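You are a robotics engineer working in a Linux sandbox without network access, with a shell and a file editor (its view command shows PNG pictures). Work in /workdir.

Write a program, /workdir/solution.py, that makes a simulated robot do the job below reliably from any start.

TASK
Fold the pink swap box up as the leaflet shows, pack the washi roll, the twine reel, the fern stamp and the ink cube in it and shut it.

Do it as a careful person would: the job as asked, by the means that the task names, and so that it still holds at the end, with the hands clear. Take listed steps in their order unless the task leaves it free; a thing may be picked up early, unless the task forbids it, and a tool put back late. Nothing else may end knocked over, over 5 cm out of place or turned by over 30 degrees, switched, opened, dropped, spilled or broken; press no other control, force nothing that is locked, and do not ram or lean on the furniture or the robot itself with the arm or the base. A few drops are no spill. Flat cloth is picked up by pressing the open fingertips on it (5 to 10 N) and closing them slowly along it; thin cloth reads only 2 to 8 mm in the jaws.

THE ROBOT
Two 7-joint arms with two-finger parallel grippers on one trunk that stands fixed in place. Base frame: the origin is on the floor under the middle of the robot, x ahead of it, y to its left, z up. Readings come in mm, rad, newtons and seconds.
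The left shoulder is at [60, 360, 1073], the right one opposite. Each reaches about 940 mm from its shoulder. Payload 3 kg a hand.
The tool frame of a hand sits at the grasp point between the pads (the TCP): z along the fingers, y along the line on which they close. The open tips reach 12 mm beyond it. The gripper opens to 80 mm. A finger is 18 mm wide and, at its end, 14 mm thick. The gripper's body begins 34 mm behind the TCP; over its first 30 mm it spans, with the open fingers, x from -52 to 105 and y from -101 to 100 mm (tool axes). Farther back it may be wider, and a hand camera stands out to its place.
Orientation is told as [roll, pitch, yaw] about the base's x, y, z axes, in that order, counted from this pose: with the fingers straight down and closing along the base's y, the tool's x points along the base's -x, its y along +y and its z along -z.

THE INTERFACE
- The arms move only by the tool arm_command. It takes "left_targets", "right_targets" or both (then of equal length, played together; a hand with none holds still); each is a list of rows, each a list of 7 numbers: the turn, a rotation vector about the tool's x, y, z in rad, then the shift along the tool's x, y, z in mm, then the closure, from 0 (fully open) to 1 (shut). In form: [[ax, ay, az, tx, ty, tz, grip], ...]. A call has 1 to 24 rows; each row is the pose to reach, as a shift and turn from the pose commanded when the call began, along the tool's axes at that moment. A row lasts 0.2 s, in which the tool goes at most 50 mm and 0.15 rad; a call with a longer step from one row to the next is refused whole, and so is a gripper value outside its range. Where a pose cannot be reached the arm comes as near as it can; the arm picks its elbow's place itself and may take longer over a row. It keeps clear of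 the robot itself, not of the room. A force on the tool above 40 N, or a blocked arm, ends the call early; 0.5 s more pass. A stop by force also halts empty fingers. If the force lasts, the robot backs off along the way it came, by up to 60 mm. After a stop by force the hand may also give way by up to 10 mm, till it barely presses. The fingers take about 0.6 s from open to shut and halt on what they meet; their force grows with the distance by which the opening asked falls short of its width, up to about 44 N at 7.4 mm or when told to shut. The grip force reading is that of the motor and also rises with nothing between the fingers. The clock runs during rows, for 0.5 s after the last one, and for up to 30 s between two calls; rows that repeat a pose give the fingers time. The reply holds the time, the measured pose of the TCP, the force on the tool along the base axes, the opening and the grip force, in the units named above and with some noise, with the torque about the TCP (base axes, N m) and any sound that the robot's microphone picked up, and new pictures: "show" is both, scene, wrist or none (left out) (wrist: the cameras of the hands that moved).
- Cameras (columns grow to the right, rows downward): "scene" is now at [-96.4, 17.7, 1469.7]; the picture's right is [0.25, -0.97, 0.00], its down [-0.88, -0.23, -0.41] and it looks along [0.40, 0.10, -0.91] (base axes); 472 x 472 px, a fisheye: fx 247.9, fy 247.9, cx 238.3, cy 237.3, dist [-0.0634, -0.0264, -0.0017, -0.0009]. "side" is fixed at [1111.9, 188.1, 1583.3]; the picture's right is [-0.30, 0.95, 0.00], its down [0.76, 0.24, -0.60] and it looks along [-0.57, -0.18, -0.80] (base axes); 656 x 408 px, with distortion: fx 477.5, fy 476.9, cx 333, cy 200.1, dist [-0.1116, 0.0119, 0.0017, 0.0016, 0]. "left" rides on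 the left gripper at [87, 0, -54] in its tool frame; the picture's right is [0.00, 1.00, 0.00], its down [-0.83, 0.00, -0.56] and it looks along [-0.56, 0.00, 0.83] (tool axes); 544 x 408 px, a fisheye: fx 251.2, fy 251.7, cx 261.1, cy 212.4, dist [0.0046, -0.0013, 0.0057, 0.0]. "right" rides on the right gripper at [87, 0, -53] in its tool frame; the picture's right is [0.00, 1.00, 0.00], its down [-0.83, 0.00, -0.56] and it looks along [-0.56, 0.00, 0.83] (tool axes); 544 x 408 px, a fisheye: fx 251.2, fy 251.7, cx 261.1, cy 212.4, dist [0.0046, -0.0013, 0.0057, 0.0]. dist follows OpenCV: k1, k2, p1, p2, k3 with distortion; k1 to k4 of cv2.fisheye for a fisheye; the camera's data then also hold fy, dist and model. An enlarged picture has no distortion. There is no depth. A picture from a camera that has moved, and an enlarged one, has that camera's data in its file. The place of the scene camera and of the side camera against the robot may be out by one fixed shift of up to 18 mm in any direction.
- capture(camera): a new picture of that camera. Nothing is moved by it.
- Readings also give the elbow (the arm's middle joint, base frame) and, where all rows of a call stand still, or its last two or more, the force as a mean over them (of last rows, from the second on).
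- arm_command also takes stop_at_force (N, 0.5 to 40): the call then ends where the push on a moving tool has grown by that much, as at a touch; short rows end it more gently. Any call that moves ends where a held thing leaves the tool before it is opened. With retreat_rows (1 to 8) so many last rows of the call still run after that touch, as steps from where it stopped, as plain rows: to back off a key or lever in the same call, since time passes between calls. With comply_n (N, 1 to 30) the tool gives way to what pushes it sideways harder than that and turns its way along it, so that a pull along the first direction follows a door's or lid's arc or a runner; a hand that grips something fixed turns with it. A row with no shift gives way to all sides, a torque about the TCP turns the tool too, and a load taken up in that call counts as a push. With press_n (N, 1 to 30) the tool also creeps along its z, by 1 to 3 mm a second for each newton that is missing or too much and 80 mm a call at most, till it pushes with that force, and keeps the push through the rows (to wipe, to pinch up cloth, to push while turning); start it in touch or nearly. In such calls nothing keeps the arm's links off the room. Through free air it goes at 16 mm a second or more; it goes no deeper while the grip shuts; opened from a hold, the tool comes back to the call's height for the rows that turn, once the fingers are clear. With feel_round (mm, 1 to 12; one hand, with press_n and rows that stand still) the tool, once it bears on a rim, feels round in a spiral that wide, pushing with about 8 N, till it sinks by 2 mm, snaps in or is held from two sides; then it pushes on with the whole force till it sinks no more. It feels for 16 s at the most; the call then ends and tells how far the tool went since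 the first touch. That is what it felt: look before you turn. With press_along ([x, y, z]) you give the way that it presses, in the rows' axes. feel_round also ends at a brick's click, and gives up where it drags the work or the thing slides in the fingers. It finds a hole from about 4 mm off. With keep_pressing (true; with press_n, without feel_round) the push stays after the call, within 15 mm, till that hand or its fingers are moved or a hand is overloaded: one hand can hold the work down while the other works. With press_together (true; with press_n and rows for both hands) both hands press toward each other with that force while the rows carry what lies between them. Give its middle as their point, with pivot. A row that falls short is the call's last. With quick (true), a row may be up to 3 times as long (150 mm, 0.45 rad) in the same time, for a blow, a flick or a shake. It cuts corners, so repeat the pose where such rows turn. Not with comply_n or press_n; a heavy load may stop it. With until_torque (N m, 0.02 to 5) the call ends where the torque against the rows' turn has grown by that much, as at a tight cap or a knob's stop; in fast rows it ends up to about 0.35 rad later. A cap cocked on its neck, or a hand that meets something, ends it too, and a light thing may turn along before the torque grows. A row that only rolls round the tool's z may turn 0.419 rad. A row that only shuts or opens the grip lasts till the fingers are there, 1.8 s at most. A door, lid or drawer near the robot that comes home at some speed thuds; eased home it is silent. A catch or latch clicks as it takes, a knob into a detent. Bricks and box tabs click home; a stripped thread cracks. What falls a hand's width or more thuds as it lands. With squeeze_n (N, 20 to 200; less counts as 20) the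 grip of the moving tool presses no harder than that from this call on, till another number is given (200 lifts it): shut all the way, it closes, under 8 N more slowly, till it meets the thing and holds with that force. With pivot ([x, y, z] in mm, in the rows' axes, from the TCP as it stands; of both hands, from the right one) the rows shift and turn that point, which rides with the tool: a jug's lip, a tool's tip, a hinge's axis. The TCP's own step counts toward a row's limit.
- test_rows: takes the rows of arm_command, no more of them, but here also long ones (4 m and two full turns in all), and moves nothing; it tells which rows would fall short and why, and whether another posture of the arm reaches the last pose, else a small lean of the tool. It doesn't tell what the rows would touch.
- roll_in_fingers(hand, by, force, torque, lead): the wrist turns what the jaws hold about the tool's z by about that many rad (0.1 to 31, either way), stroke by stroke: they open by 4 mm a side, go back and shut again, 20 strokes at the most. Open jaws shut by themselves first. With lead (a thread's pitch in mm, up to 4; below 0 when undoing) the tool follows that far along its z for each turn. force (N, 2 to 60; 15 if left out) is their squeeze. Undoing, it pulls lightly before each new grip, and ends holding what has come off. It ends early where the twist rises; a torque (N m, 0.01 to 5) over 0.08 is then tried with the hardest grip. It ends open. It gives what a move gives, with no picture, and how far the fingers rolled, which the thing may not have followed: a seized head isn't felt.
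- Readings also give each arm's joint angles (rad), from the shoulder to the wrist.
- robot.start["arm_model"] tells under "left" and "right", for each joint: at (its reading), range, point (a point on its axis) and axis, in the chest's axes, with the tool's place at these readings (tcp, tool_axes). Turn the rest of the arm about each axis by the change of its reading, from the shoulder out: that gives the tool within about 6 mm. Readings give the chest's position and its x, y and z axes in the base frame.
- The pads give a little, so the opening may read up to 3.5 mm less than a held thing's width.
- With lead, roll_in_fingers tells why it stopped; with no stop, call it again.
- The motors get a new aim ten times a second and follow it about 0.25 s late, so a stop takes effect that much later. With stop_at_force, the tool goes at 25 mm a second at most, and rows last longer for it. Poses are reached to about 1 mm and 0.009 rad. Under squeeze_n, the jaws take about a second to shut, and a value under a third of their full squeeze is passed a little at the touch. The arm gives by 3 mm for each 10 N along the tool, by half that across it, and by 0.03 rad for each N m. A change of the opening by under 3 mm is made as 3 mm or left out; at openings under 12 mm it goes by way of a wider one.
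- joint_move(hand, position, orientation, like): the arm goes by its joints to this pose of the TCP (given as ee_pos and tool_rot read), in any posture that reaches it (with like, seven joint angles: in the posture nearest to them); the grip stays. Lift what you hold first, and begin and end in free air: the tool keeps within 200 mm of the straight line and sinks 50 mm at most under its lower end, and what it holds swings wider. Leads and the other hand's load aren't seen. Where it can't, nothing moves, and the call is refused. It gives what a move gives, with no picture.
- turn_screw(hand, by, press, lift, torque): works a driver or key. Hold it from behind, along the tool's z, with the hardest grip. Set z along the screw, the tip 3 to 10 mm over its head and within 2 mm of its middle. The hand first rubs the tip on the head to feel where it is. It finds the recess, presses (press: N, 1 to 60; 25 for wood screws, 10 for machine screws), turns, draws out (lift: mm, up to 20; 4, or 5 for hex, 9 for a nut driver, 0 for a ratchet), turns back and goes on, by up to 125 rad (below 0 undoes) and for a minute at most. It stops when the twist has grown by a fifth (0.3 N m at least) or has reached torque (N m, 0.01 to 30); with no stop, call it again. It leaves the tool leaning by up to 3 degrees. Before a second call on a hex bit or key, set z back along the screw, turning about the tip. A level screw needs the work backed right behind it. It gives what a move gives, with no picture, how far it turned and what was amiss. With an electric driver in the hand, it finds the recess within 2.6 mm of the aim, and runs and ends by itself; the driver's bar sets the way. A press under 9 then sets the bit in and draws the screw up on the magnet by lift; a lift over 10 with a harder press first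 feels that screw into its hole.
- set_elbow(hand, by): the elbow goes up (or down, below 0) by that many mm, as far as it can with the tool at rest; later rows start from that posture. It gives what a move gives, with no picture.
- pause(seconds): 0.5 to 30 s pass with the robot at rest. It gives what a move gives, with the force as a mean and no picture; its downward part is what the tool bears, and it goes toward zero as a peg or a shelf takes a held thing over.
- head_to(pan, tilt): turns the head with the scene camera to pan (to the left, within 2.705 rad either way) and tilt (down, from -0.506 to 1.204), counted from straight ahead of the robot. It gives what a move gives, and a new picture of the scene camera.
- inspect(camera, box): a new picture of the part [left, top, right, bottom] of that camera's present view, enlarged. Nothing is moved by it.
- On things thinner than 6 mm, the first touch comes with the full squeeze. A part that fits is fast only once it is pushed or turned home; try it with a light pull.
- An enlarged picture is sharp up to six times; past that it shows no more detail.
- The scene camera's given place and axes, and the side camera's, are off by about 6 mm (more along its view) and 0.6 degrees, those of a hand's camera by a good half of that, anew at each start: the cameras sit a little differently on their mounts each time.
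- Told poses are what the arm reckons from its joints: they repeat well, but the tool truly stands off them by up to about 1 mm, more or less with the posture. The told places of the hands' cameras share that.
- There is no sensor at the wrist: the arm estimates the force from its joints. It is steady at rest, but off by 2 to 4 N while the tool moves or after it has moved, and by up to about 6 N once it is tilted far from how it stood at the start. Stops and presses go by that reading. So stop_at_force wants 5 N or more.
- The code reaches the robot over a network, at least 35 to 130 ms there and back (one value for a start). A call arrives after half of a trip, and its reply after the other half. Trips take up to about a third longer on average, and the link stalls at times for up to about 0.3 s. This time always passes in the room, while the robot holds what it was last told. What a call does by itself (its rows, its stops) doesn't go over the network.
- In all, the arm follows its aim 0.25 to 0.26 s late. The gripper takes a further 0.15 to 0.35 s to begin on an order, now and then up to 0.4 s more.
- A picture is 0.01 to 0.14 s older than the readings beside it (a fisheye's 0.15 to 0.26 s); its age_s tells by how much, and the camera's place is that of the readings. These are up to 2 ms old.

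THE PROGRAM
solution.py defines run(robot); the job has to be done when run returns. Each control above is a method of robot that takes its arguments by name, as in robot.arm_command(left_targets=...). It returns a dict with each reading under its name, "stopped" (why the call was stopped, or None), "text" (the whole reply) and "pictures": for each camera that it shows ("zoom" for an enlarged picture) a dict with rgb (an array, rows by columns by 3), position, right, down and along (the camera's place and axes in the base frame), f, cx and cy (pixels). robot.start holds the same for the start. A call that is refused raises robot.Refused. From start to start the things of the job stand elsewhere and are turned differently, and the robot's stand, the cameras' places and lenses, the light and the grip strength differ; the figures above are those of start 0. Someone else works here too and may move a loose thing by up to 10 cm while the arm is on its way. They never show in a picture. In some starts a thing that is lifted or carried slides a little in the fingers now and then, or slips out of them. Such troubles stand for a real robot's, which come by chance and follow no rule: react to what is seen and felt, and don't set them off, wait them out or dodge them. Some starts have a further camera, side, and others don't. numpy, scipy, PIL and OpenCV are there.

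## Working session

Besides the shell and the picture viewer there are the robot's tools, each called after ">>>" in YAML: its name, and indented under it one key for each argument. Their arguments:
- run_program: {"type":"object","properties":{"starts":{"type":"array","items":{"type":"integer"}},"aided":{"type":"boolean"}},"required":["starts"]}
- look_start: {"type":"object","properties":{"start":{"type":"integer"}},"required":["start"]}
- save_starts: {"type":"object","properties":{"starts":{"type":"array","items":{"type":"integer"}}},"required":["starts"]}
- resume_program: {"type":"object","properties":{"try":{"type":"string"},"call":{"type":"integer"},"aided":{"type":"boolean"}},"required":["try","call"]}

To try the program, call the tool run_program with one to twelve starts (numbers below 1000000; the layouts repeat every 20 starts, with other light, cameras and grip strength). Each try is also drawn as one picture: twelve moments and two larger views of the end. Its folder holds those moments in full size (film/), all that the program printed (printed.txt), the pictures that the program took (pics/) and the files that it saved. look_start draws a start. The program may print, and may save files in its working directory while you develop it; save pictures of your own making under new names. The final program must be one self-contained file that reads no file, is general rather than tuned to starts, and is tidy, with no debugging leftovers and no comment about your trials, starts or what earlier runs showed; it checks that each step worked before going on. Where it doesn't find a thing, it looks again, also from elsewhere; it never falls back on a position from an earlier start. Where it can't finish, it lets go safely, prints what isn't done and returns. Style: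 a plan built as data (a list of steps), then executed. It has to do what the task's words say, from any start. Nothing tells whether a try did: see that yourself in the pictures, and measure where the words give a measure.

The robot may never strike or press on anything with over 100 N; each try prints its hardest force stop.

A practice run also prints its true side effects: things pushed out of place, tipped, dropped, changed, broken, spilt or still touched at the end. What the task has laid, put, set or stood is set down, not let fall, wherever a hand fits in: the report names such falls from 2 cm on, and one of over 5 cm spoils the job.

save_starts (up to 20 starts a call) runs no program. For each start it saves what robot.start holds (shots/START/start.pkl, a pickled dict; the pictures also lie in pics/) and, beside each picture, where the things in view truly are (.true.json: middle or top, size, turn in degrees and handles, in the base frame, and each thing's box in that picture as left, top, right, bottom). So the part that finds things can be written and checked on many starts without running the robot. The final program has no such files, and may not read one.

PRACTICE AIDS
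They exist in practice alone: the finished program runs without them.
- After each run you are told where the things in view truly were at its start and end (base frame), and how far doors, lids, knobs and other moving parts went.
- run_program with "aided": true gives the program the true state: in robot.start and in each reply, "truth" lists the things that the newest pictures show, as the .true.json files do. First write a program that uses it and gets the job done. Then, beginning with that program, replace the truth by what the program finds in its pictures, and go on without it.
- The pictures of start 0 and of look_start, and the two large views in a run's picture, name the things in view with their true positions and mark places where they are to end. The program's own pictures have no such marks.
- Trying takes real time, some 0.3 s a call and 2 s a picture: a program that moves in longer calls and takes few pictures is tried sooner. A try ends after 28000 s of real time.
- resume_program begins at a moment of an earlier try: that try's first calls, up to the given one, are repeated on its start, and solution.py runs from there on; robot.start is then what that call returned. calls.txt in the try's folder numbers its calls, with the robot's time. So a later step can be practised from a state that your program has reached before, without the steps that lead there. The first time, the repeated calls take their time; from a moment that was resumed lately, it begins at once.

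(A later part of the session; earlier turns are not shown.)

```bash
        arms.go('right', leading(now), step=4, dwell=2)
        angles = span(now, 81, 3)[1:]
        arms.move({'left': [cupping(a) for a in angles], 'right': [leading(a) for a in angles]}, step=2, dwell=2)
        arms.go('right', job.pose((0, -100, 75), guide, corner), job.pose((0, -150, 110), guide, corner))
    for lid in (85, 90, 94):
        arms.go('left', cupping(lid), step=3, dwell=2)
        if arms.force('left')[2] > 18:
            break
    last = arms.aim['left']
    arms.go('left', last._replace(position=last.position + behind / 2 + 8 * UP), step=5)


E
cat > 6_plan.py <<'E'
# ---------------------------------------------------------------------------------------------- the plan

@dataclass(frozen=True)
class Step:
    """A piece of the work: it is tried until the look that follows it shows that it is done."""
    name: str
    act: Callable
    arguments: tuple = ()
    goal: dict = field(default_factory=dict)        # crease: lowest and highest angle when it is done
    check: Callable = lambda job, *arguments: True  # what else has to hold
    also_moves: tuple = ()                          # further creases that the step may bend
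    tries: int = 3

    def is_done(self, job):
        return (all(low <= job.angle[crease] <= high for crease, (low, high) in self.goal.items())
                and self.check(job, *self.arguments))


SIDES = ('far side', 'near side')
FRONT_EARS, BACK_EARS = ('far front ear', 'near front ear'), ('far back ear', 'near back ear')
WINGS = ('far wing', 'near wing')
LID = ('back wall', 'lid')

PLAN = [
    Step('bring the blank to the edge of the table', drag_blank, ('blank',), check=Job.stands_at, tries=7),
    Step('fold the far side up', fold_flap, ('far side',), {'far side': (76, 110)}),
    Step('fold the near side up', fold_flap, ('near side',), {'near side': (76, 110)}),
    Step('fold the front ears in', fold_ears, ('front',), dict.fromkeys(FRONT_EARS, (76, 110)), also_moves=SIDES),
    Step('bring the back ears within reach', drag_blank, ('ears',), check=Job.within_reach, tries=5),
    Step('fold the back ears in', fold_ears, ('back',), dict.fromkeys(BACK_EARS, (76, 110)), also_moves=SIDES),
    Step('square the sides', square_sides, (), dict.fromkeys(SIDES, (82, 100))),
    Step('bring the front to the edge of the table', drag_blank, ('blank',), check=Job.overhangs, tries=6),
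    Step('raise the front wall', raise_front_wall, (), {'front wall': (35, 100)},
         also_moves=('wall top', 'inner wall')),
    Step('roll the front wall over and lock it', lock_front_wall, (), {'front wall': (83, 97)},
         also_moves=('wall top', 'inner wall') + SIDES),
    Step('bring the lid within reach', move_box, ('lid',), check=Job.stands_at),
    Step('raise the back wall', raise_back_wall, check=Job.back_is_creased, also_moves=LID),
    Step('keep the lid at the edge of the table', move_box, ('lid',), check=Job.stands_at),
    Step('fold the far wing in', fold_flap, ('far wing',), {'far wing': (40, 80)}, also_moves=LID),
    Step('fold the tuck in', fold_flap, ('tuck',), {'tuck': (80, 115)}, also_moves=LID),
    Step('fold the near wing in', fold_flap, ('near wing',), {'near wing': (40, 80)}, also_moves=LID + ('tuck',)),
    Step('move the box onto the table', move_box, ('goods',), check=Job.stands_at, also_moves=LID),
    *(Step(f'pack the {item.name}', pack, (item,), check=Job.holds, tries=5) for item in ITEMS),
    Step('bring the lid over, wings inside', guide_wings_in, (), {'back wall': (80, 100), 'lid': (52, 100)},
         also_moves=WINGS + ('tuck',)),
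    Step('shut the lid, tuck inside', shut_lid, (), {'back wall': (84, 96), 'lid': (86, 100)}),
]


def carry_out(job, step):
    """Tries a step until it is done. Returns whether it is."""
    for job.attempt in range(step.tries):
        if step.is_done(job):
            return True
        try:
            step.act(job, *step.arguments)
        except Trouble as trouble:
            print(f'Trouble in "{step.name}": {trouble}')
            job.let_go()
        job.look((*step.goal, *step.also_moves))
    return step.is_done(job)


def run(robot):
    job, remaining = Job(robot), list(PLAN)
    try:
        survey(job)
        while remaining and carry_out(job, remaining[0]):
            remaining.pop(0)
    except (Trouble, robot.Refused) as trouble:
        print(f'Cannot go on: {trouble}')
        job.let_go()
    if remaining:
        print('Not done: ' + '; '.join(step.name for step in remaining))
    else:
        print('The box is folded, packed and shut.')
E
python3 - <<'E'
s=open('5_job.py').read()
s=s.replace('''< (5, 14, 2.5)))
''','''< (5, 14, 2.5)))

    def within_reach(self, name):
        return self.sight.place[0] > min(self.station(name)[0], SHORTEST_REACH) - 15

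    def overhangs(self, name):
        return bool(np.all(abs(self.sight.place - self.station(name)) < (9, 25, 4)))

    def back_is_creased(self):
        return self.angle['back wall'] + self.angle['lid'] > 6

    def holds(self, item):
        return item.name in self.packed
''')
open('5_job.py','w').write(s)
E
cat > dev_sight.py <<'E'
# ---- aided stand-in for Sight (development only)
import pickle
TN={'pink swap box '+k:v for k,v in {'right side':'far side','left side':'near side','right back ear':'far back ear','left back ear':'near back ear','right front ear':'far front ear','left front ear':'near front ear','front wall':'front wall','wall top':'wall top','inner wall':'inner wall','back wall':'back wall','lid':'lid','lid flap':'tuck','right lid wing':'far wing','left lid wing':'near wing'}.items()}
def things(r):
    t=r.get('truth') or []
    return {x['name']:x for x in (t['things'] if isinstance(t,dict) else t)}
def true_place(F):
    M={'back wall':(0,79),'front wall':(0,-79),'left side':(-74,0.5),'right side':(74,0.5)}
    b=F['pink swap box']; A=[(0,0)];B=[b['centre'][:2]]
    for k,v in M.items():
        if 'pink swap box '+k in F: A.append(v);B.append(F['pink swap box '+k]['pivot'][:2])
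    A=np.array(A,float);B=np.array(B,float); a=A-A.mean(0); c=B-B.mean(0)
    yaw=np.degrees(np.arctan2((a[:,0]*c[:,1]-a[:,1]*c[:,0]).sum(),(a*c).sum())) if len(A)>1 else b['yaw']
    yaw=np.clip(yaw,b['yaw']-.5,b['yaw']+.5)
    return vec(*(B.mean(0)-turn(z=yaw)[:2,:2]@A.mean(0)),yaw)
class Sight:
    def __init__(s,robot):
        s.robot=robot; s.table=760.; s.edge_yaw=0.; s.angles={k:0. for k in PANELS if k!='floor'}; s.T=things(robot.start); s.F={}; s.place=None; s.n=0
    def edge_at(s,y): return s.T['box leaflet']['centre'][0]-357 if not hasattr(s,'edge') else s.edge
    def view(s,cam):
        r=s.robot.capture(camera=cam); F=things(r); s.F.update(F); s.T.update(F); return dict(r['pictures'][cam],cam=cam,truth=F,reply={k:v for k,v in r.items() if k not in('pictures','truth')})
    def save(s,tag,views):
        s.n+=1; pickle.dump(dict(views=views,tag=tag,angles=dict(s.angles),place=s.place),open(f'v{s.n:02d}_{tag}.pkl','wb'))
    def take(s):
        if 'pink swap box' in s.F: s.place=true_place(s.F)
        s.angles.update({TN[k]:v['now'] for k,v in s.F.items() if k in TN}); s.F={}
    def spot_blank(s):
        s.place=true_place(s.T)
    def calibrate(s,views): s.take(); s.edge=s.edge_at(0); s.save('calib',views)
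    def find_tray(s,view):
        c=np.mean([s.T[i.name]['centre'] for i in ITEMS],0); y=s.T['washi roll']['yaw']; s.tray_end=c[1]+85*(abs(cos(y))+abs(sin(y))); s.save('tray',[view]); s.F={}
    def find_box(s,views,loose):
        before=dict(s.angles); s.take(); s.save('box',views)
        print('   box',np.round(s.place,1),' '.join(f'{k}={v:.1f}' for k,v in s.angles.items() if k in loose or abs(v-before[k])>1.5))
    def find_item(s,job,item):
        c=np.mean([s.T[i.name]['centre'] for i in ITEMS if i.name not in job.packed],0)
        job.arms.fly('right',Pose(vec(c[0],c[1],760+170),attitude(90),80),760+CRUISE); v=[s.view('right')]
        for _ in range(3):
            t=s.T[item.name]; foot=vec(*t['centre'][:2],t['foot_top_z'][0])
            yaw=wrap(t['yaw']+(45 if item.is_round else 0),90,90 if item.length==item.width else 180)
            job.arms.fly('right',Pose(foot+(item.height+15+21)*UP,attitude(yaw),80),760+100); v.append(s.view('right'))
            if np.linalg.norm(vec(*s.T[item.name]['centre'][:2])-foot[:2])<3: break
            print('   MOVED',item.name,foot,s.T[item.name])
        s.save('item_'+item.name.split()[0],v); s.F={}
        return Spot(foot,t['yaw']),yaw
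E
cat > dev_tail.py <<'E'

# ---- development logging
np.set_printoptions(precision=1,suppress=True,linewidth=200)
_move=Arms.move; _carry=carry_out; CUR=[None]; TRACE=[]
def move(self,paths,*a,**k):
    import traceback
    fr=[f for f in traceback.extract_stack()[:-1] if f.name not in('go','move','fly','jaws','bear','rise','press')][-1]
    try: return _move(self,paths,*a,**k)
    finally:
        r=self.reply; J=CUR[0]; line=f"{r['t']:.1f} {fr.name}:{fr.lineno}"
        for h in paths:
            m=self.measured(h); pl=J.sight.place; Q=turn(z=pl[2]).T
            line+=f" {h[0]} {Q@(m.tip-vec(pl[0],pl[1],J.sight.table))} F{Q@self.force(h)} w{r[h+'_width']}"
        ex=[l for l in r['text'].split('\n') if 'out of reach' in l or l.startswith('heard')]
        if r['stopped']: ex.append(r['stopped'][:70])
        if any('out of reach' in l for l in ex): print('   !!',fr.name,fr.lineno,ex,np.round(r['left_joint angles'],2).tolist(),np.round(r['right_joint angles'],2).tolist())
        TRACE.append(line+' '+' '.join(ex)); open('trace.txt','w').write('\n'.join(TRACE))
Arms.move=move
_init=Job.__init__
def init(self,robot): _init(self,robot); CUR[0]=self
Job.__init__=init
def carry_out(job,step):
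    if not step.is_done(job): print(f"{job.arms.reply['t']:.0f} {step.name}"); TRACE.append('== '+step.name)
    return _carry(job,step)
E
cd .. && cat > mkd.sh <<'E'
#!/bin/bash
# aided build
cat src/1_head.py src/2_arms.py src/3_model.py src/dev_sight.py src/5_job.py src/6_plan.py src/dev_tail.py "$@" > solution.py && python3 -m py_compile solution.py
E
chmod +x mkd.sh && ./mkd.sh && cat > t2.py <<'E'
# kinematic check of the whole plan on a layout
import sys,numpy as np,traceback
import fake as F
from lay import truth
src=''.join(open('src/'+f).read() for f in('1_head.py','2_arms.py','3_model.py'))+'\nclass Sight:\n    def __init__(s,r): pass\n'+open('src/5_job.py').read()+open('src/6_plan.py').read()
G={}; exec(compile(src,'steps_all','exec'),G); globals().update({k:v for k,v in G.items() if k[0]!='_'})
class R(F.Fake):
    class Refused(Exception): pass
    def joint_move(s,hand,like,**k):
        s.q[hand]=F.iks(hand,*s.cmd[hand],like)[0]; return s.reply()
    def arm_command(s,left_targets=None,right_targets=None,**kw):
        T={h:t for h,t in(('left',left_targets),('right',right_targets)) if t}; c0=dict(s.cmd); worst=(999,); err=(0,); lim=(9,); leaf=(999,)
        for i in range(len(next(iter(T.values())))):
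            moved=False
            for h in T:
                r=T[h][i]; p,Rm=c0[h]; new=(p+Rm@F.V(*r[3:6]),Rm@F.Rot.from_rotvec(r[:3]).as_matrix()); s.w[h]=80*(1-r[6])
                d=np.linalg.norm(new[0]-s.cmd[h][0]); a=F.Rot.from_matrix(s.cmd[h][1].T@new[1]).magnitude()
                assert d<50 and a<0.15,(d,a)
                if d<1e-6 and a<1e-6: continue
                s.cmd[h]=new; s.acc[h]+=d+300*a
                if s.acc[h]<25 and i<len(T[h])-1: continue
                s.acc[h]=0; moved=True
                s.q[h],e=F.iks(h,*s.cmd[h],s.q[h]); err=max(err,(round(e),h)); rg=F.V(*F.AM[h]['range']); m=np.minimum(s.q[h]-rg[:,0],rg[:,1]-s.q[h]); lim=min(lim,(round(float(m.min()),2),h,int(m.argmin())+1))
                for x in F.spheres(h,s.q[h],s.w[h]):
                    z=np.clip(x[2]-760,0,246); z=np.clip(z+.43*(x[0]-(s.edge+285+z*.57)),0,246); leaf=min(leaf,(round(np.hypot(s.edge+285+z*.57-x[0],x[2]-760-z)-x[3]),h,x[4]))
            if moved: worst=min(worst,F.gap(s.q['left'],s.q['right'],s.w['left'],s.w['right']))
            s.t+=.2
        s.t+=.5
        bad=[f'gap {worst}']*(worst[0]<42)+[f'err {err}']*(err[0]>2)+[f'lim {lim}']*(lim[0]<0.04)+[f'leaf {leaf}']*(leaf[0]<25)
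        if bad:
            fr=[f for f in traceback.extract_stack() if 'steps' in f.filename and f.name not in('go','move','fly','jaws','bear','rise','press')][-1]
            m=f"   {s.step}|{fr.name}:{fr.lineno} {'/'.join(T)} "+' '.join(bad)
            if m!=s.lastm: print(m); s.lastm=m
        r=s.reply()
        if kw.get('squeeze_n',200)<200: r['right_width']=s.fakew
        return r
EDGES={2:480,5:358,10:558,14:458,15:498,19:498}
for k in map(int,sys.argv[1].split(',')):
    T=truth(k); edge=T['box leaflet']['centre'][0]-357 if 'box leaflet' in T else EDGES[k]; b=T['pink swap box']
    c=np.mean([T[i.name]['centre'] for i in ITEMS],0); y=T['washi roll']['yaw']
    r=R(); r.acc={'left':0,'right':0}; r.edge=edge; r.step='survey'; r.lastm=''; job=Job(r); s=job.sight
    s.table=760.; s.edge_yaw=0; s.edge_at=lambda y:edge; s.tray_end=c[1]+85*(abs(cos(y))+abs(sin(y))); s.place=vec(*b['centre'][:2],b['yaw']); s.angles={n:0 for n in PANELS}
    for n in('spot_blank','view','calibrate','find_tray','find_box'): setattr(s,n,lambda *a:None)
    def fi(job,item):
        t=T[item.name]; r.fakew=item.width; return Spot(vec(*t['centre'][:2],764),t['yaw']),wrap(t['yaw']+(45 if item.is_round else 0),90,90 if item.length==item.width else 180)
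    s.find_item=fi
    print('LAYOUT',k,'edge',edge,'stations',[job.station(n)[:2].round().tolist() for n in('blank','ears','lid','goods')])
    only=sys.argv[2:] 
    if not only or 'survey' in only: survey(job)
    for st in PLAN:
        r.step=st.name[:22]; r.fakew=9.4
        if st.is_done(job): continue
        go=not only or any(o in st.name for o in only)
        if go:
            if only: job.stand_back()
            try: st.act(job,*st.arguments)
            except Trouble as t: print('   trouble',st.name,t)
        if st.act in(drag_blank,move_box): s.place=job.station(*st.arguments)
        if st.act is pack: job.packed.add(st.arguments[0].name)
        s.angles.update({n:(60 if n=='lid' else 90 if n in('back wall',) or 'side' in n or 'ear' in n else (lo+hi)/2) for n,(lo,hi) in st.goal.items()})
        if 'back ears in' in st.name: s.angles['far side']=70
        if 'raise the front' in st.name: s.angles['front wall']=50
        if st.act is raise_back_wall: s.angles.update({'back wall':7,'lid':6})
        if go: job.stand_back()
    print('   time',round(r.t))
E
sed -i 's/job.go(hand, point - 5 \* UP/job.go(hand, point - 5 * UP/' src/5_job.py; time python3 t2.py 0
```

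```text
LAYOUT 0 edge 498.0 stations [[538.0, 170.0], [538.0, 170.0], [540.0, 60.0], [583.0, 60.0]]
   bring the blank to the|stand_back:347 right gap (17, 'body', 'lbox')
   bring the blank to the|stand_back:348 left gap (32, 'body', 'lbox')
   fold the far side up|fold_flap:517 left gap (21, 'body', 'body')
   fold the far side up|fold_flap:519 left gap (31, 'body', 'body')
   fold the near side up|fold_flap:517 right gap (26, 'body', 'cam')
   fold the near side up|stand_back:347 right gap (18, 'body', 'body')
   roll the front wall ov|lock_front_wall:620 right gap (38, 'lbox', 'body')
   roll the front wall ov|lock_front_wall:620 right gap (40, 'lbox', 'body')
   roll the front wall ov|lock_front_wall:625 right gap (41, 'lbox', 'body')
   roll the front wall ov|lock_front_wall:627 right gap (38, 'j6', 'body')
   raise the back wall|raise_back_wall:665 left gap (36, 'finger', 'body')
   raise the back wall|raise_back_wall:667 left gap (28, 'finger', 'body')
   fold the tuck in|fold_flap:517 left gap (37, 'lbox', 'lbox')
   fold the near wing in|fold_flap:503 right gap (14, 'body', 'body')
   fold the near wing in|fold_flap:505 left gap (37, 'body', 'body')
   shut the lid, tuck ins|shut_lid:783 left/right gap (38, 'body', 'lbox')
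   time 697
real	0m9.161s
user	0m8.572s
sys	0m0.153s
```

```bash
cd /workdir; ls; ls src; wc -l src/*; cat src/1_head.py src/2_arms.py
```

```text
__pycache__
arm.py
fake.py
lay.py
lib0.py
lib1.py
mk.sh
mkd.sh
my
pics
pp.sh
pr.sh
runs
sheet.py
shots
solution.py
src
srch.py
srch2.py
srch3.py
start0
steps1.py
steps2.py
steps3.py
steps4.py
steps5.py
steps6.py
t1.py
t2.py
viz.py
1_head.py
2_arms.py
3_model.py
5_job.py
6_plan.py
dev_sight.py
dev_tail.py
   48 src/1_head.py
  164 src/2_arms.py
   80 src/3_model.py
  497 src/5_job.py
   77 src/6_plan.py
   45 src/dev_sight.py
   24 src/dev_tail.py
  935 total
"""Folds the pink swap box as its leaflet shows, packs the four goods in it and shuts it.

Lengths are in mm and angles in degrees. Most places are given in the box frame: its origin lies on
the table under the middle of the box's floor, x points to the far side, y to the lid and z up.
"""
import re
from dataclasses import dataclass, field
from typing import Callable, NamedTuple, Optional

import cv2
import numpy as np
from scipy.spatial.transform import Rotation

HANDS = ('left', 'right')
UP = np.array([0.0, 0.0, 1.0])


class Trouble(Exception):
    """Something did not go as planned; the step may be tried again."""


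def vec(*values):
    return np.array(values, float)


def sin(degrees):
    return np.sin(np.radians(degrees))


def cos(degrees):
    return np.cos(np.radians(degrees))


def turn(x=0.0, y=0.0, z=0.0):
    """The matrix of a rotation vector in degrees."""
    return cv2.Rodrigues(np.radians(vec(x, y, z)))[0]


def wrap(angle, middle=0.0, period=360.0):
    """The like of the angle that lies nearest to the middle."""
    return (angle - middle + period / 2) % period + middle - period / 2


def span(first, last, step):
    """Evenly spaced values from first to last, no further apart than step."""
    return np.linspace(first, last, int(np.ceil(abs(last - first) / step - 1e-9)) + 1)


# ---------------------------------------------------------------------------------------------- arms

FINGERS_DOWN = np.diag([-1.0, 1.0, -1.0])
TIP = (0, 0, 12)                            # the end of the fingers, in tool axes
FINGER_WIDTH, FINGER_THICKNESS, FULL_OPENING = 18.0, 13.3, 80.0
SHOULDER = {'left': vec(60, 360), 'right': vec(60, -360)}
MIDDLE_YAW = {'left': -45.0, 'right': 45.0}     # of the wrist's range, seen from the shoulder


def attitude(yaw, to_x=0.0, to_y=0.0):
    """Fingers down and turned by yaw, with the wrist leaning toward x and y by so many degrees."""
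    return turn(-to_y, to_x, 0) @ turn(z=yaw) @ FINGERS_DOWN


class Pose(NamedTuple):
    """A place of the tool in the base frame, and the jaws' opening (None keeps it)."""
    position: np.ndarray
    axes: np.ndarray
    width: Optional[float] = None

    def raised(self, by):
        return self._replace(position=self.position + by * UP)

    def turned(self, rotation, about):
        return Pose(about + rotation @ (self.position - about), rotation @ self.axes, self.width)

    @property
    def tip(self):
        return self.position + self.axes @ TIP


class Arms:
    """Plays paths of base-frame poses on the robot and keeps its latest readings."""

    def __init__(self, robot):
        self.robot = robot
        self.reply = robot.start
        self.aim = {hand: self.measured(hand)._replace(width=self.opening(hand)) for hand in HANDS}
        self.carrying = False
        self.heard = ''

    def measured(self, hand):
        axes = Rotation.from_euler('xyz', self.reply[f'{hand}_tool_rot']).as_matrix() @ FINGERS_DOWN
        return Pose(vec(*self.reply[f'{hand}_ee_pos']), axes)

    def opening(self, hand):
        return min(max(self.reply[f'{hand}_width'], 0.0), FULL_OPENING)

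    def force(self, hand):
        return vec(*self.reply[f'{hand}_contact_force'])

    def settle(self, hand):
        """Counts the next rows from where the hand really is."""
        self.aim[hand] = self.measured(hand)._replace(width=self.aim[hand].width)

    def pause(self, seconds):
        self.reply = self.robot.pause(seconds=seconds)

    @staticmethod
    def _numbers(hand, pose):
        """A pose as position, yaw, leans and opening, with the yaw inside the wrist's range."""
        back = -pose.axes[:, 2]
        lean = back[:2] * np.degrees(np.arccos(min(back[2], 1.0))) / max(np.hypot(*back[:2]), 1e-9)
        level = turn(lean[1], -lean[0], 0) @ pose.axes @ FINGERS_DOWN
        reach = pose.position[:2] - SHOULDER[hand]
        middle = MIDDLE_YAW[hand] + np.degrees(np.arctan2(reach[1], reach[0]))
        yaw = wrap(np.degrees(np.arctan2(level[1, 0], level[0, 0])), middle)
        return vec(*pose.position, yaw, *lean, pose.width)

    def _rows(self, paths, step, swing):
        """Cuts the paths into rows of equal count, none longer than step and swing."""
        rows = {hand: [] for hand in paths}
        start = dict(self.aim)
        for poses in zip(*paths.values()):
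            legs = {}
            for hand, pose in zip(paths, poses):
                pose = pose if pose.width is not None else pose._replace(width=start[hand].width)
                legs[hand] = self._numbers(hand, start[hand]), self._numbers(hand, pose)
                start[hand] = pose
            count = max(max(np.linalg.norm((b - a)[:3]) / step, np.linalg.norm((b - a)[3:6]) / swing)
                        for a, b in legs.values())
            for hand, (a, b) in legs.items():
                for n in np.linspace(a, b, max(1, int(np.ceil(count - 1e-6))) + 1)[1:]:
                    rows[hand].append(Pose(n[:3], attitude(*n[3:6]), n[6]))
        return rows

    def _target(self, hand, pose):
        now = self.aim[hand]
        rotation = Rotation.from_matrix(now.axes.T @ pose.axes).as_rotvec()
        closure = np.clip(1 - pose.width / FULL_OPENING, 0, 1)
        return [float(v) for v in (*rotation, *now.axes.T @ (pose.position - now.position), closure)]

    def move(self, paths, step=45.0, swing=6.8, dwell=0, **options):
        """Plays a list of poses for each hand. Returns False where the touch asked for ended it."""
        rows = self._rows(paths, step, swing)
        rows = {hand: poses + poses[-1:] * dwell for hand, poses in rows.items()}
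        while any(rows.values()):
            batch = {hand: poses[:24] for hand, poses in rows.items()}
            targets = {f'{hand}_targets': [self._target(hand, p) for p in batch[hand]] for hand in batch}
            self.reply = self.robot.arm_command(**targets, **options)
            text, stopped = self.reply['text'], self.reply['stopped'] or ''
            self.heard += ' '.join(re.findall(r'heard:.*', text))
            row = re.search(r'row (\d+)', stopped)
            played = int(row.group(1)) if row else 24
            short = 'out of reach' in text
            for hand, poses in batch.items():
                self.aim[hand] = goal = poses[:played][-1]
                if stopped or short or 'press_n' in options:
                    self.settle(hand)
                if short and np.linalg.norm(self.aim[hand].position - goal.position) > 6:
                    raise Trouble('a pose is out of reach')
            if 'as much as' in stopped:
                return False
            if stopped and (self.carrying or 'left the tool' not in stopped):
                raise Trouble(stopped)
            rows = {hand: poses[played:] for hand, poses in rows.items()}
            if stopped:
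                rows = self._rows(rows, step, swing)
        return True

    def go(self, hand, *poses, **options):
        return self.move({hand: poses}, **options)

    def jaws(self, hand, width, **options):
        self.go(hand, self.aim[hand]._replace(width=width), dwell=3, **options)

    def bear(self, hand, newtons, keep=True):
        """Pushes straight down with a force; with keep the push stays while the other hand works."""
        way = [float(v) for v in -UP @ self.aim[hand].axes]
        self.go(hand, self.aim[hand], dwell=6, press_n=newtons, press_along=way, keep_pressing=keep)

    def rise(self, hand, height):
        """Goes straight up until the fingertips are at that height, if they are lower."""
        if height > self.aim[hand].tip[2] + 1:
            self.go(hand, self.aim[hand].raised(height - self.aim[hand].tip[2]), step=30, dwell=1)
            self.settle(hand)

    def untwist(self, hand):
        """Brings the elbow back over the arm where the shoulder has wound itself up."""
        joints = self.reply[f'{hand}_joint angles']
        if abs(joints[2]) < 1.0:
            return
        reach = self.aim[hand].position[:2] - SHOULDER[hand]
        heading = np.arctan2(reach[1], reach[0]) * np.sign(MIDDLE_YAW[hand])
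        like = [float(v) for v in (heading, 0, 0, joints[3], 0, joints[5], joints[6])]
        try:
            self.reply = self.robot.joint_move(hand=hand, like=like,
                                               position=list(self.reply[f'{hand}_ee_pos']),
                                               orientation=list(self.reply[f'{hand}_tool_rot']))
        except self.robot.Refused:
            return
        self.settle(hand)

    def fly(self, hand, pose, height, **options):
        """Goes to a pose by way of free air: up to the height, across, and straight down."""
        self.rise(hand, height)
        above = pose.raised(max(0.0, height - pose.tip[2]))
        self.go(hand, above, dwell=1)
        self.untwist(hand)
        if above.position[2] > pose.position[2] + 1:
            self.go(hand, pose, dwell=1, **options)
        self.settle(hand)
```

```bash
cd /workdir; cat src/3_model.py src/6_plan.py; cat mkd.sh; cat src/dev_sight.py src/dev_tail.py
```

```text
# ---------------------------------------------------------------------------------------------- the box

CARD = 2.8
FLOOR_X, FLOOR_Y = 74.0, 79.0               # from the middle to the creases round the floor
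WALL, WALL_TOP = 43.5, 6.0
LID_X, LID_LENGTH = 70.0, 145.5
SIDE_WIDTH, WING_WIDTH, TUCK_WIDTH = 42.0, 33.5, 35.0
EAR_Y = 75.5
RIM = WALL + CARD                           # height of the standing walls
FRONT_MIDDLE = -FLOOR_Y + WALL_TOP / 2      # y of the middle of the double front wall


class Panel(NamedTuple):
    """A part of the flat blank; it folds up about the line from hinge along axis."""
    parent: Optional[str]
    hinge: tuple
    axis: tuple
    outline: tuple


def both_halves(*points):
    return points + tuple((-x, y) for x, y in reversed(points))


def build_panels():
    panels = {
        'floor': Panel(None, (0, 0), (1, 0), both_halves((74, -79), (74, 79))),
        'front wall': Panel('floor', (0, -79), (-1, 0), both_halves((75, -122), (75, -79))),
        'wall top': Panel('front wall', (0, -122), (-1, 0), both_halves((71, -128), (71, -122))),
        'inner wall': Panel('wall top', (0, -128), (-1, 0), both_halves(
            (22, -168), (24, -171), (57, -171), (59, -168), (68, -168), (71, -128))),
        'back wall': Panel('floor', (0, 79), (1, 0), both_halves((73, 79), (73, 122.5))),
        'lid': Panel('back wall', (0, 122.5), (1, 0), both_halves((70, 122.5), (70, 268))),
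        'tuck': Panel('lid', (0, 268), (1, 0), both_halves((66, 268), (53, 303))),
    }
    far = {
        'side': Panel('floor', (74, 0), (0, -1), ((74, -75), (116, -75), (116, 76), (74, 76))),
        'front ear': Panel('{} side', (0, -75), (-1, 0),
                           ((76.5, -75), (76.5, -129), (104, -129), (114, -110), (114, -75))),
        'back ear': Panel('{} side', (0, 76), (1, 0),
                          ((76.5, 76), (114, 76), (114, 107), (104, 126), (76.5, 126))),
        'wing': Panel('lid', (70, 0), (0, -1), ((70, 129), (76, 130.5), (82, 135), (89, 143), (96, 154),
                                                (103.5, 167), (103.5, 249), (70, 262))),
    }
    for name, p in far.items():
        for side, s in (('far', 1), ('near', -1)):
            panels[f'{side} {name}'] = Panel(p.parent.format(side), (s * p.hinge[0], p.hinge[1]),
                                             (p.axis[0], s * p.axis[1]),
                                             tuple((s * x, y) for x, y in p.outline[::s]))
    return panels


PANELS = build_panels()


class Item(NamedTuple):
    """One of the goods: its size, and where and with which yaw of the hand it is set in the box."""
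    name: str
    length: float
    width: float                            # the size that the jaws close on
    height: float
    is_round: bool
    slot: tuple
    slot_yaw: float


ITEMS = (
    Item('washi roll', 45, 45, 20, True, (-28, 37), 155),
    Item('twine reel', 36, 36, 30, True, (29, 38), 25),
    Item('fern stamp', 48, 34, 22, False, (29, -23), 180),
    Item('ink cube', 34, 34, 21, False, (-30, -23), 180),
)


class Spot(NamedTuple):
    """Where an item stands: the middle of its foot in the base frame, and its turn."""
    foot: np.ndarray
    yaw: float


# ---------------------------------------------------------------------------------------------- the plan

@dataclass(frozen=True)
class Step:
    """A piece of the work: it is tried until the look that follows it shows that it is done."""
    name: str
    act: Callable
    arguments: tuple = ()
    goal: dict = field(default_factory=dict)        # crease: lowest and highest angle when it is done
    check: Callable = lambda job, *arguments: True  # what else has to hold
    also_moves: tuple = ()                          # further creases that the step may bend
    tries: int = 3

    def is_done(self, job):
        return (all(low <= job.angle[crease] <= high for crease, (low, high) in self.goal.items())
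                and self.check(job, *self.arguments))


SIDES = ('far side', 'near side')
FRONT_EARS, BACK_EARS = ('far front ear', 'near front ear'), ('far back ear', 'near back ear')
WINGS = ('far wing', 'near wing')
LID = ('back wall', 'lid')

PLAN = [
    Step('bring the blank to the edge of the table', drag_blank, ('blank',), check=Job.stands_at, tries=7),
    Step('fold the far side up', fold_flap, ('far side',), {'far side': (76, 110)}),
    Step('fold the near side up', fold_flap, ('near side',), {'near side': (76, 110)}),
    Step('fold the front ears in', fold_ears, ('front',), dict.fromkeys(FRONT_EARS, (76, 110)), also_moves=SIDES),
    Step('bring the back ears within reach', drag_blank, ('ears',), check=Job.within_reach, tries=5),
    Step('fold the back ears in', fold_ears, ('back',), dict.fromkeys(BACK_EARS, (76, 110)), also_moves=SIDES),
    Step('square the sides', square_sides, (), dict.fromkeys(SIDES, (82, 100))),
    Step('bring the front to the edge of the table', drag_blank, ('blank',), check=Job.overhangs, tries=6),
    Step('raise the front wall', raise_front_wall, (), {'front wall': (35, 100)},
         also_moves=('wall top', 'inner wall')),
    Step('roll the front wall over and lock it', lock_front_wall, (), {'front wall': (83, 97)},
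         also_moves=('wall top', 'inner wall') + SIDES),
    Step('bring the lid within reach', move_box, ('lid',), check=Job.stands_at),
    Step('raise the back wall', raise_back_wall, check=Job.back_is_creased, also_moves=LID),
    Step('keep the lid at the edge of the table', move_box, ('lid',), check=Job.stands_at),
    Step('fold the far wing in', fold_flap, ('far wing',), {'far wing': (40, 80)}, also_moves=LID),
    Step('fold the tuck in', fold_flap, ('tuck',), {'tuck': (80, 115)}, also_moves=LID),
    Step('fold the near wing in', fold_flap, ('near wing',), {'near wing': (40, 80)}, also_moves=LID + ('tuck',)),
    Step('move the box onto the table', move_box, ('goods',), check=Job.stands_at, also_moves=LID),
    *(Step(f'pack the {item.name}', pack, (item,), check=Job.holds, tries=5) for item in ITEMS),
    Step('bring the lid over, wings inside', guide_wings_in, (), {'back wall': (80, 100), 'lid': (52, 100)},
         also_moves=WINGS + ('tuck',)),
    Step('shut the lid, tuck inside', shut_lid, (), {'back wall': (84, 96), 'lid': (86, 100)}),
]


def carry_out(job, step):
    """Tries a step until it is done. Returns whether it is."""
    for job.attempt in range(step.tries):
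        if step.is_done(job):
            return True
        try:
            step.act(job, *step.arguments)
        except Trouble as trouble:
            print(f'Trouble in "{step.name}": {trouble}')
            job.let_go()
        job.look((*step.goal, *step.also_moves))
    return step.is_done(job)


def run(robot):
    job, remaining = Job(robot), list(PLAN)
    try:
        survey(job)
        while remaining and carry_out(job, remaining[0]):
            remaining.pop(0)
    except (Trouble, robot.Refused) as trouble:
        print(f'Cannot go on: {trouble}')
        job.let_go()
    if remaining:
        print('Not done: ' + '; '.join(step.name for step in remaining))
    else:
        print('The box is folded, packed and shut.')
#!/bin/bash
# aided build
cat src/1_head.py src/2_arms.py src/3_model.py src/dev_sight.py src/5_job.py src/6_plan.py src/dev_tail.py "$@" > solution.py && python3 -m py_compile solution.py
# ---- aided stand-in for Sight (development only)
import pickle
TN={'pink swap box '+k:v for k,v in {'right side':'far side','left side':'near side','right back ear':'far back ear','left back ear':'near back ear','right front ear':'far front ear','left front ear':'near front ear','front wall':'front wall','wall top':'wall top','inner wall':'inner wall','back wall':'back wall','lid':'lid','lid flap':'tuck','right lid wing':'far wing','left lid wing':'near wing'}.items()}
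def things(r):
    t=r.get('truth') or []
    return {x['name']:x for x in (t['things'] if isinstance(t,dict) else t)}
def true_place(F):
    M={'back wall':(0,79),'front wall':(0,-79),'left side':(-74,0.5),'right side':(74,0.5)}
    b=F['pink swap box']; A=[(0,0)];B=[b['centre'][:2]]
    for k,v in M.items():
        if 'pink swap box '+k in F: A.append(v);B.append(F['pink swap box '+k]['pivot'][:2])
    A=np.array(A,float);B=np.array(B,float); a=A-A.mean(0); c=B-B.mean(0)
    yaw=np.degrees(np.arctan2((a[:,0]*c[:,1]-a[:,1]*c[:,0]).sum(),(a*c).sum())) if len(A)>1 else b['yaw']
    yaw=np.clip(yaw,b['yaw']-.5,b['yaw']+.5)
    return vec(*(B.mean(0)-turn(z=yaw)[:2,:2]@A.mean(0)),yaw)
class Sight:
    def __init__(s,robot):
        s.robot=robot; s.table=760.; s.edge_yaw=0.; s.angles={k:0. for k in PANELS if k!='floor'}; s.T=things(robot.start); s.F={}; s.place=None; s.n=0
    def edge_at(s,y): return s.T['box leaflet']['centre'][0]-357 if not hasattr(s,'edge') else s.edge
    def view(s,cam):
        r=s.robot.capture(camera=cam); F=things(r); s.F.update(F); s.T.update(F); return dict(r['pictures'][cam],cam=cam,truth=F,reply={k:v for k,v in r.items() if k not in('pictures','truth')})
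    def save(s,tag,views):
        s.n+=1; pickle.dump(dict(views=views,tag=tag,angles=dict(s.angles),place=s.place),open(f'v{s.n:02d}_{tag}.pkl','wb'))
    def take(s):
        if 'pink swap box' in s.F: s.place=true_place(s.F)
        s.angles.update({TN[k]:v['now'] for k,v in s.F.items() if k in TN}); s.F={}
    def spot_blank(s):
        s.place=true_place(s.T)
    def calibrate(s,views): s.take(); s.edge=s.edge_at(0); s.save('calib',views)
    def find_tray(s,view):
        c=np.mean([s.T[i.name]['centre'] for i in ITEMS],0); y=s.T['washi roll']['yaw']; s.tray_end=c[1]+85*(abs(cos(y))+abs(sin(y))); s.save('tray',[view]); s.F={}
    def find_box(s,views,loose):
        before=dict(s.angles); s.take(); s.save('box',views)
        print('   box',np.round(s.place,1),' '.join(f'{k}={v:.1f}' for k,v in s.angles.items() if k in loose or abs(v-before[k])>1.5))
    def find_item(s,job,item):
        c=np.mean([s.T[i.name]['centre'] for i in ITEMS if i.name not in job.packed],0)
        job.arms.fly('right',Pose(vec(c[0],c[1],760+170),attitude(90),80),760+CRUISE); v=[s.view('right')]
        for _ in range(3):
            t=s.T[item.name]; foot=vec(*t['centre'][:2],t['foot_top_z'][0])
            yaw=wrap(t['yaw']+(45 if item.is_round else 0),90,90 if item.length==item.width else 180)
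            job.arms.fly('right',Pose(foot+(item.height+15+21)*UP,attitude(yaw),80),760+100); v.append(s.view('right'))
            if np.linalg.norm(vec(*s.T[item.name]['centre'][:2])-foot[:2])<3: break
            print('   MOVED',item.name,foot,s.T[item.name])
        s.save('item_'+item.name.split()[0],v); s.F={}
        return Spot(foot,t['yaw']),yaw

# ---- development logging
np.set_printoptions(precision=1,suppress=True,linewidth=200)
_move=Arms.move; _carry=carry_out; CUR=[None]; TRACE=[]
def move(self,paths,*a,**k):
    import traceback
    fr=[f for f in traceback.extract_stack()[:-1] if f.name not in('go','move','fly','jaws','bear','rise','press')][-1]
    try: return _move(self,paths,*a,**k)
    finally:
        r=self.reply; J=CUR[0]; line=f"{r['t']:.1f} {fr.name}:{fr.lineno}"
        for h in paths:
            m=self.measured(h); pl=J.sight.place; Q=turn(z=pl[2]).T
            line+=f" {h[0]} {Q@(m.tip-vec(pl[0],pl[1],J.sight.table))} F{Q@self.force(h)} w{r[h+'_width']}"
        ex=[l for l in r['text'].split('\n') if 'out of reach' in l or l.startswith('heard')]
        if r['stopped']: ex.append(r['stopped'][:70])
        if any('out of reach' in l for l in ex): print('   !!',fr.name,fr.lineno,ex,np.round(r['left_joint angles'],2).tolist(),np.round(r['right_joint angles'],2).tolist())
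        TRACE.append(line+' '+' '.join(ex)); open('trace.txt','w').write('\n'.join(TRACE))
Arms.move=move
_init=Job.__init__
def init(self,robot): _init(self,robot); CUR[0]=self
Job.__init__=init
def carry_out(job,step):
    if not step.is_done(job): print(f"{job.arms.reply['t']:.0f} {step.name}"); TRACE.append('== '+step.name)
    return _carry(job,step)
```

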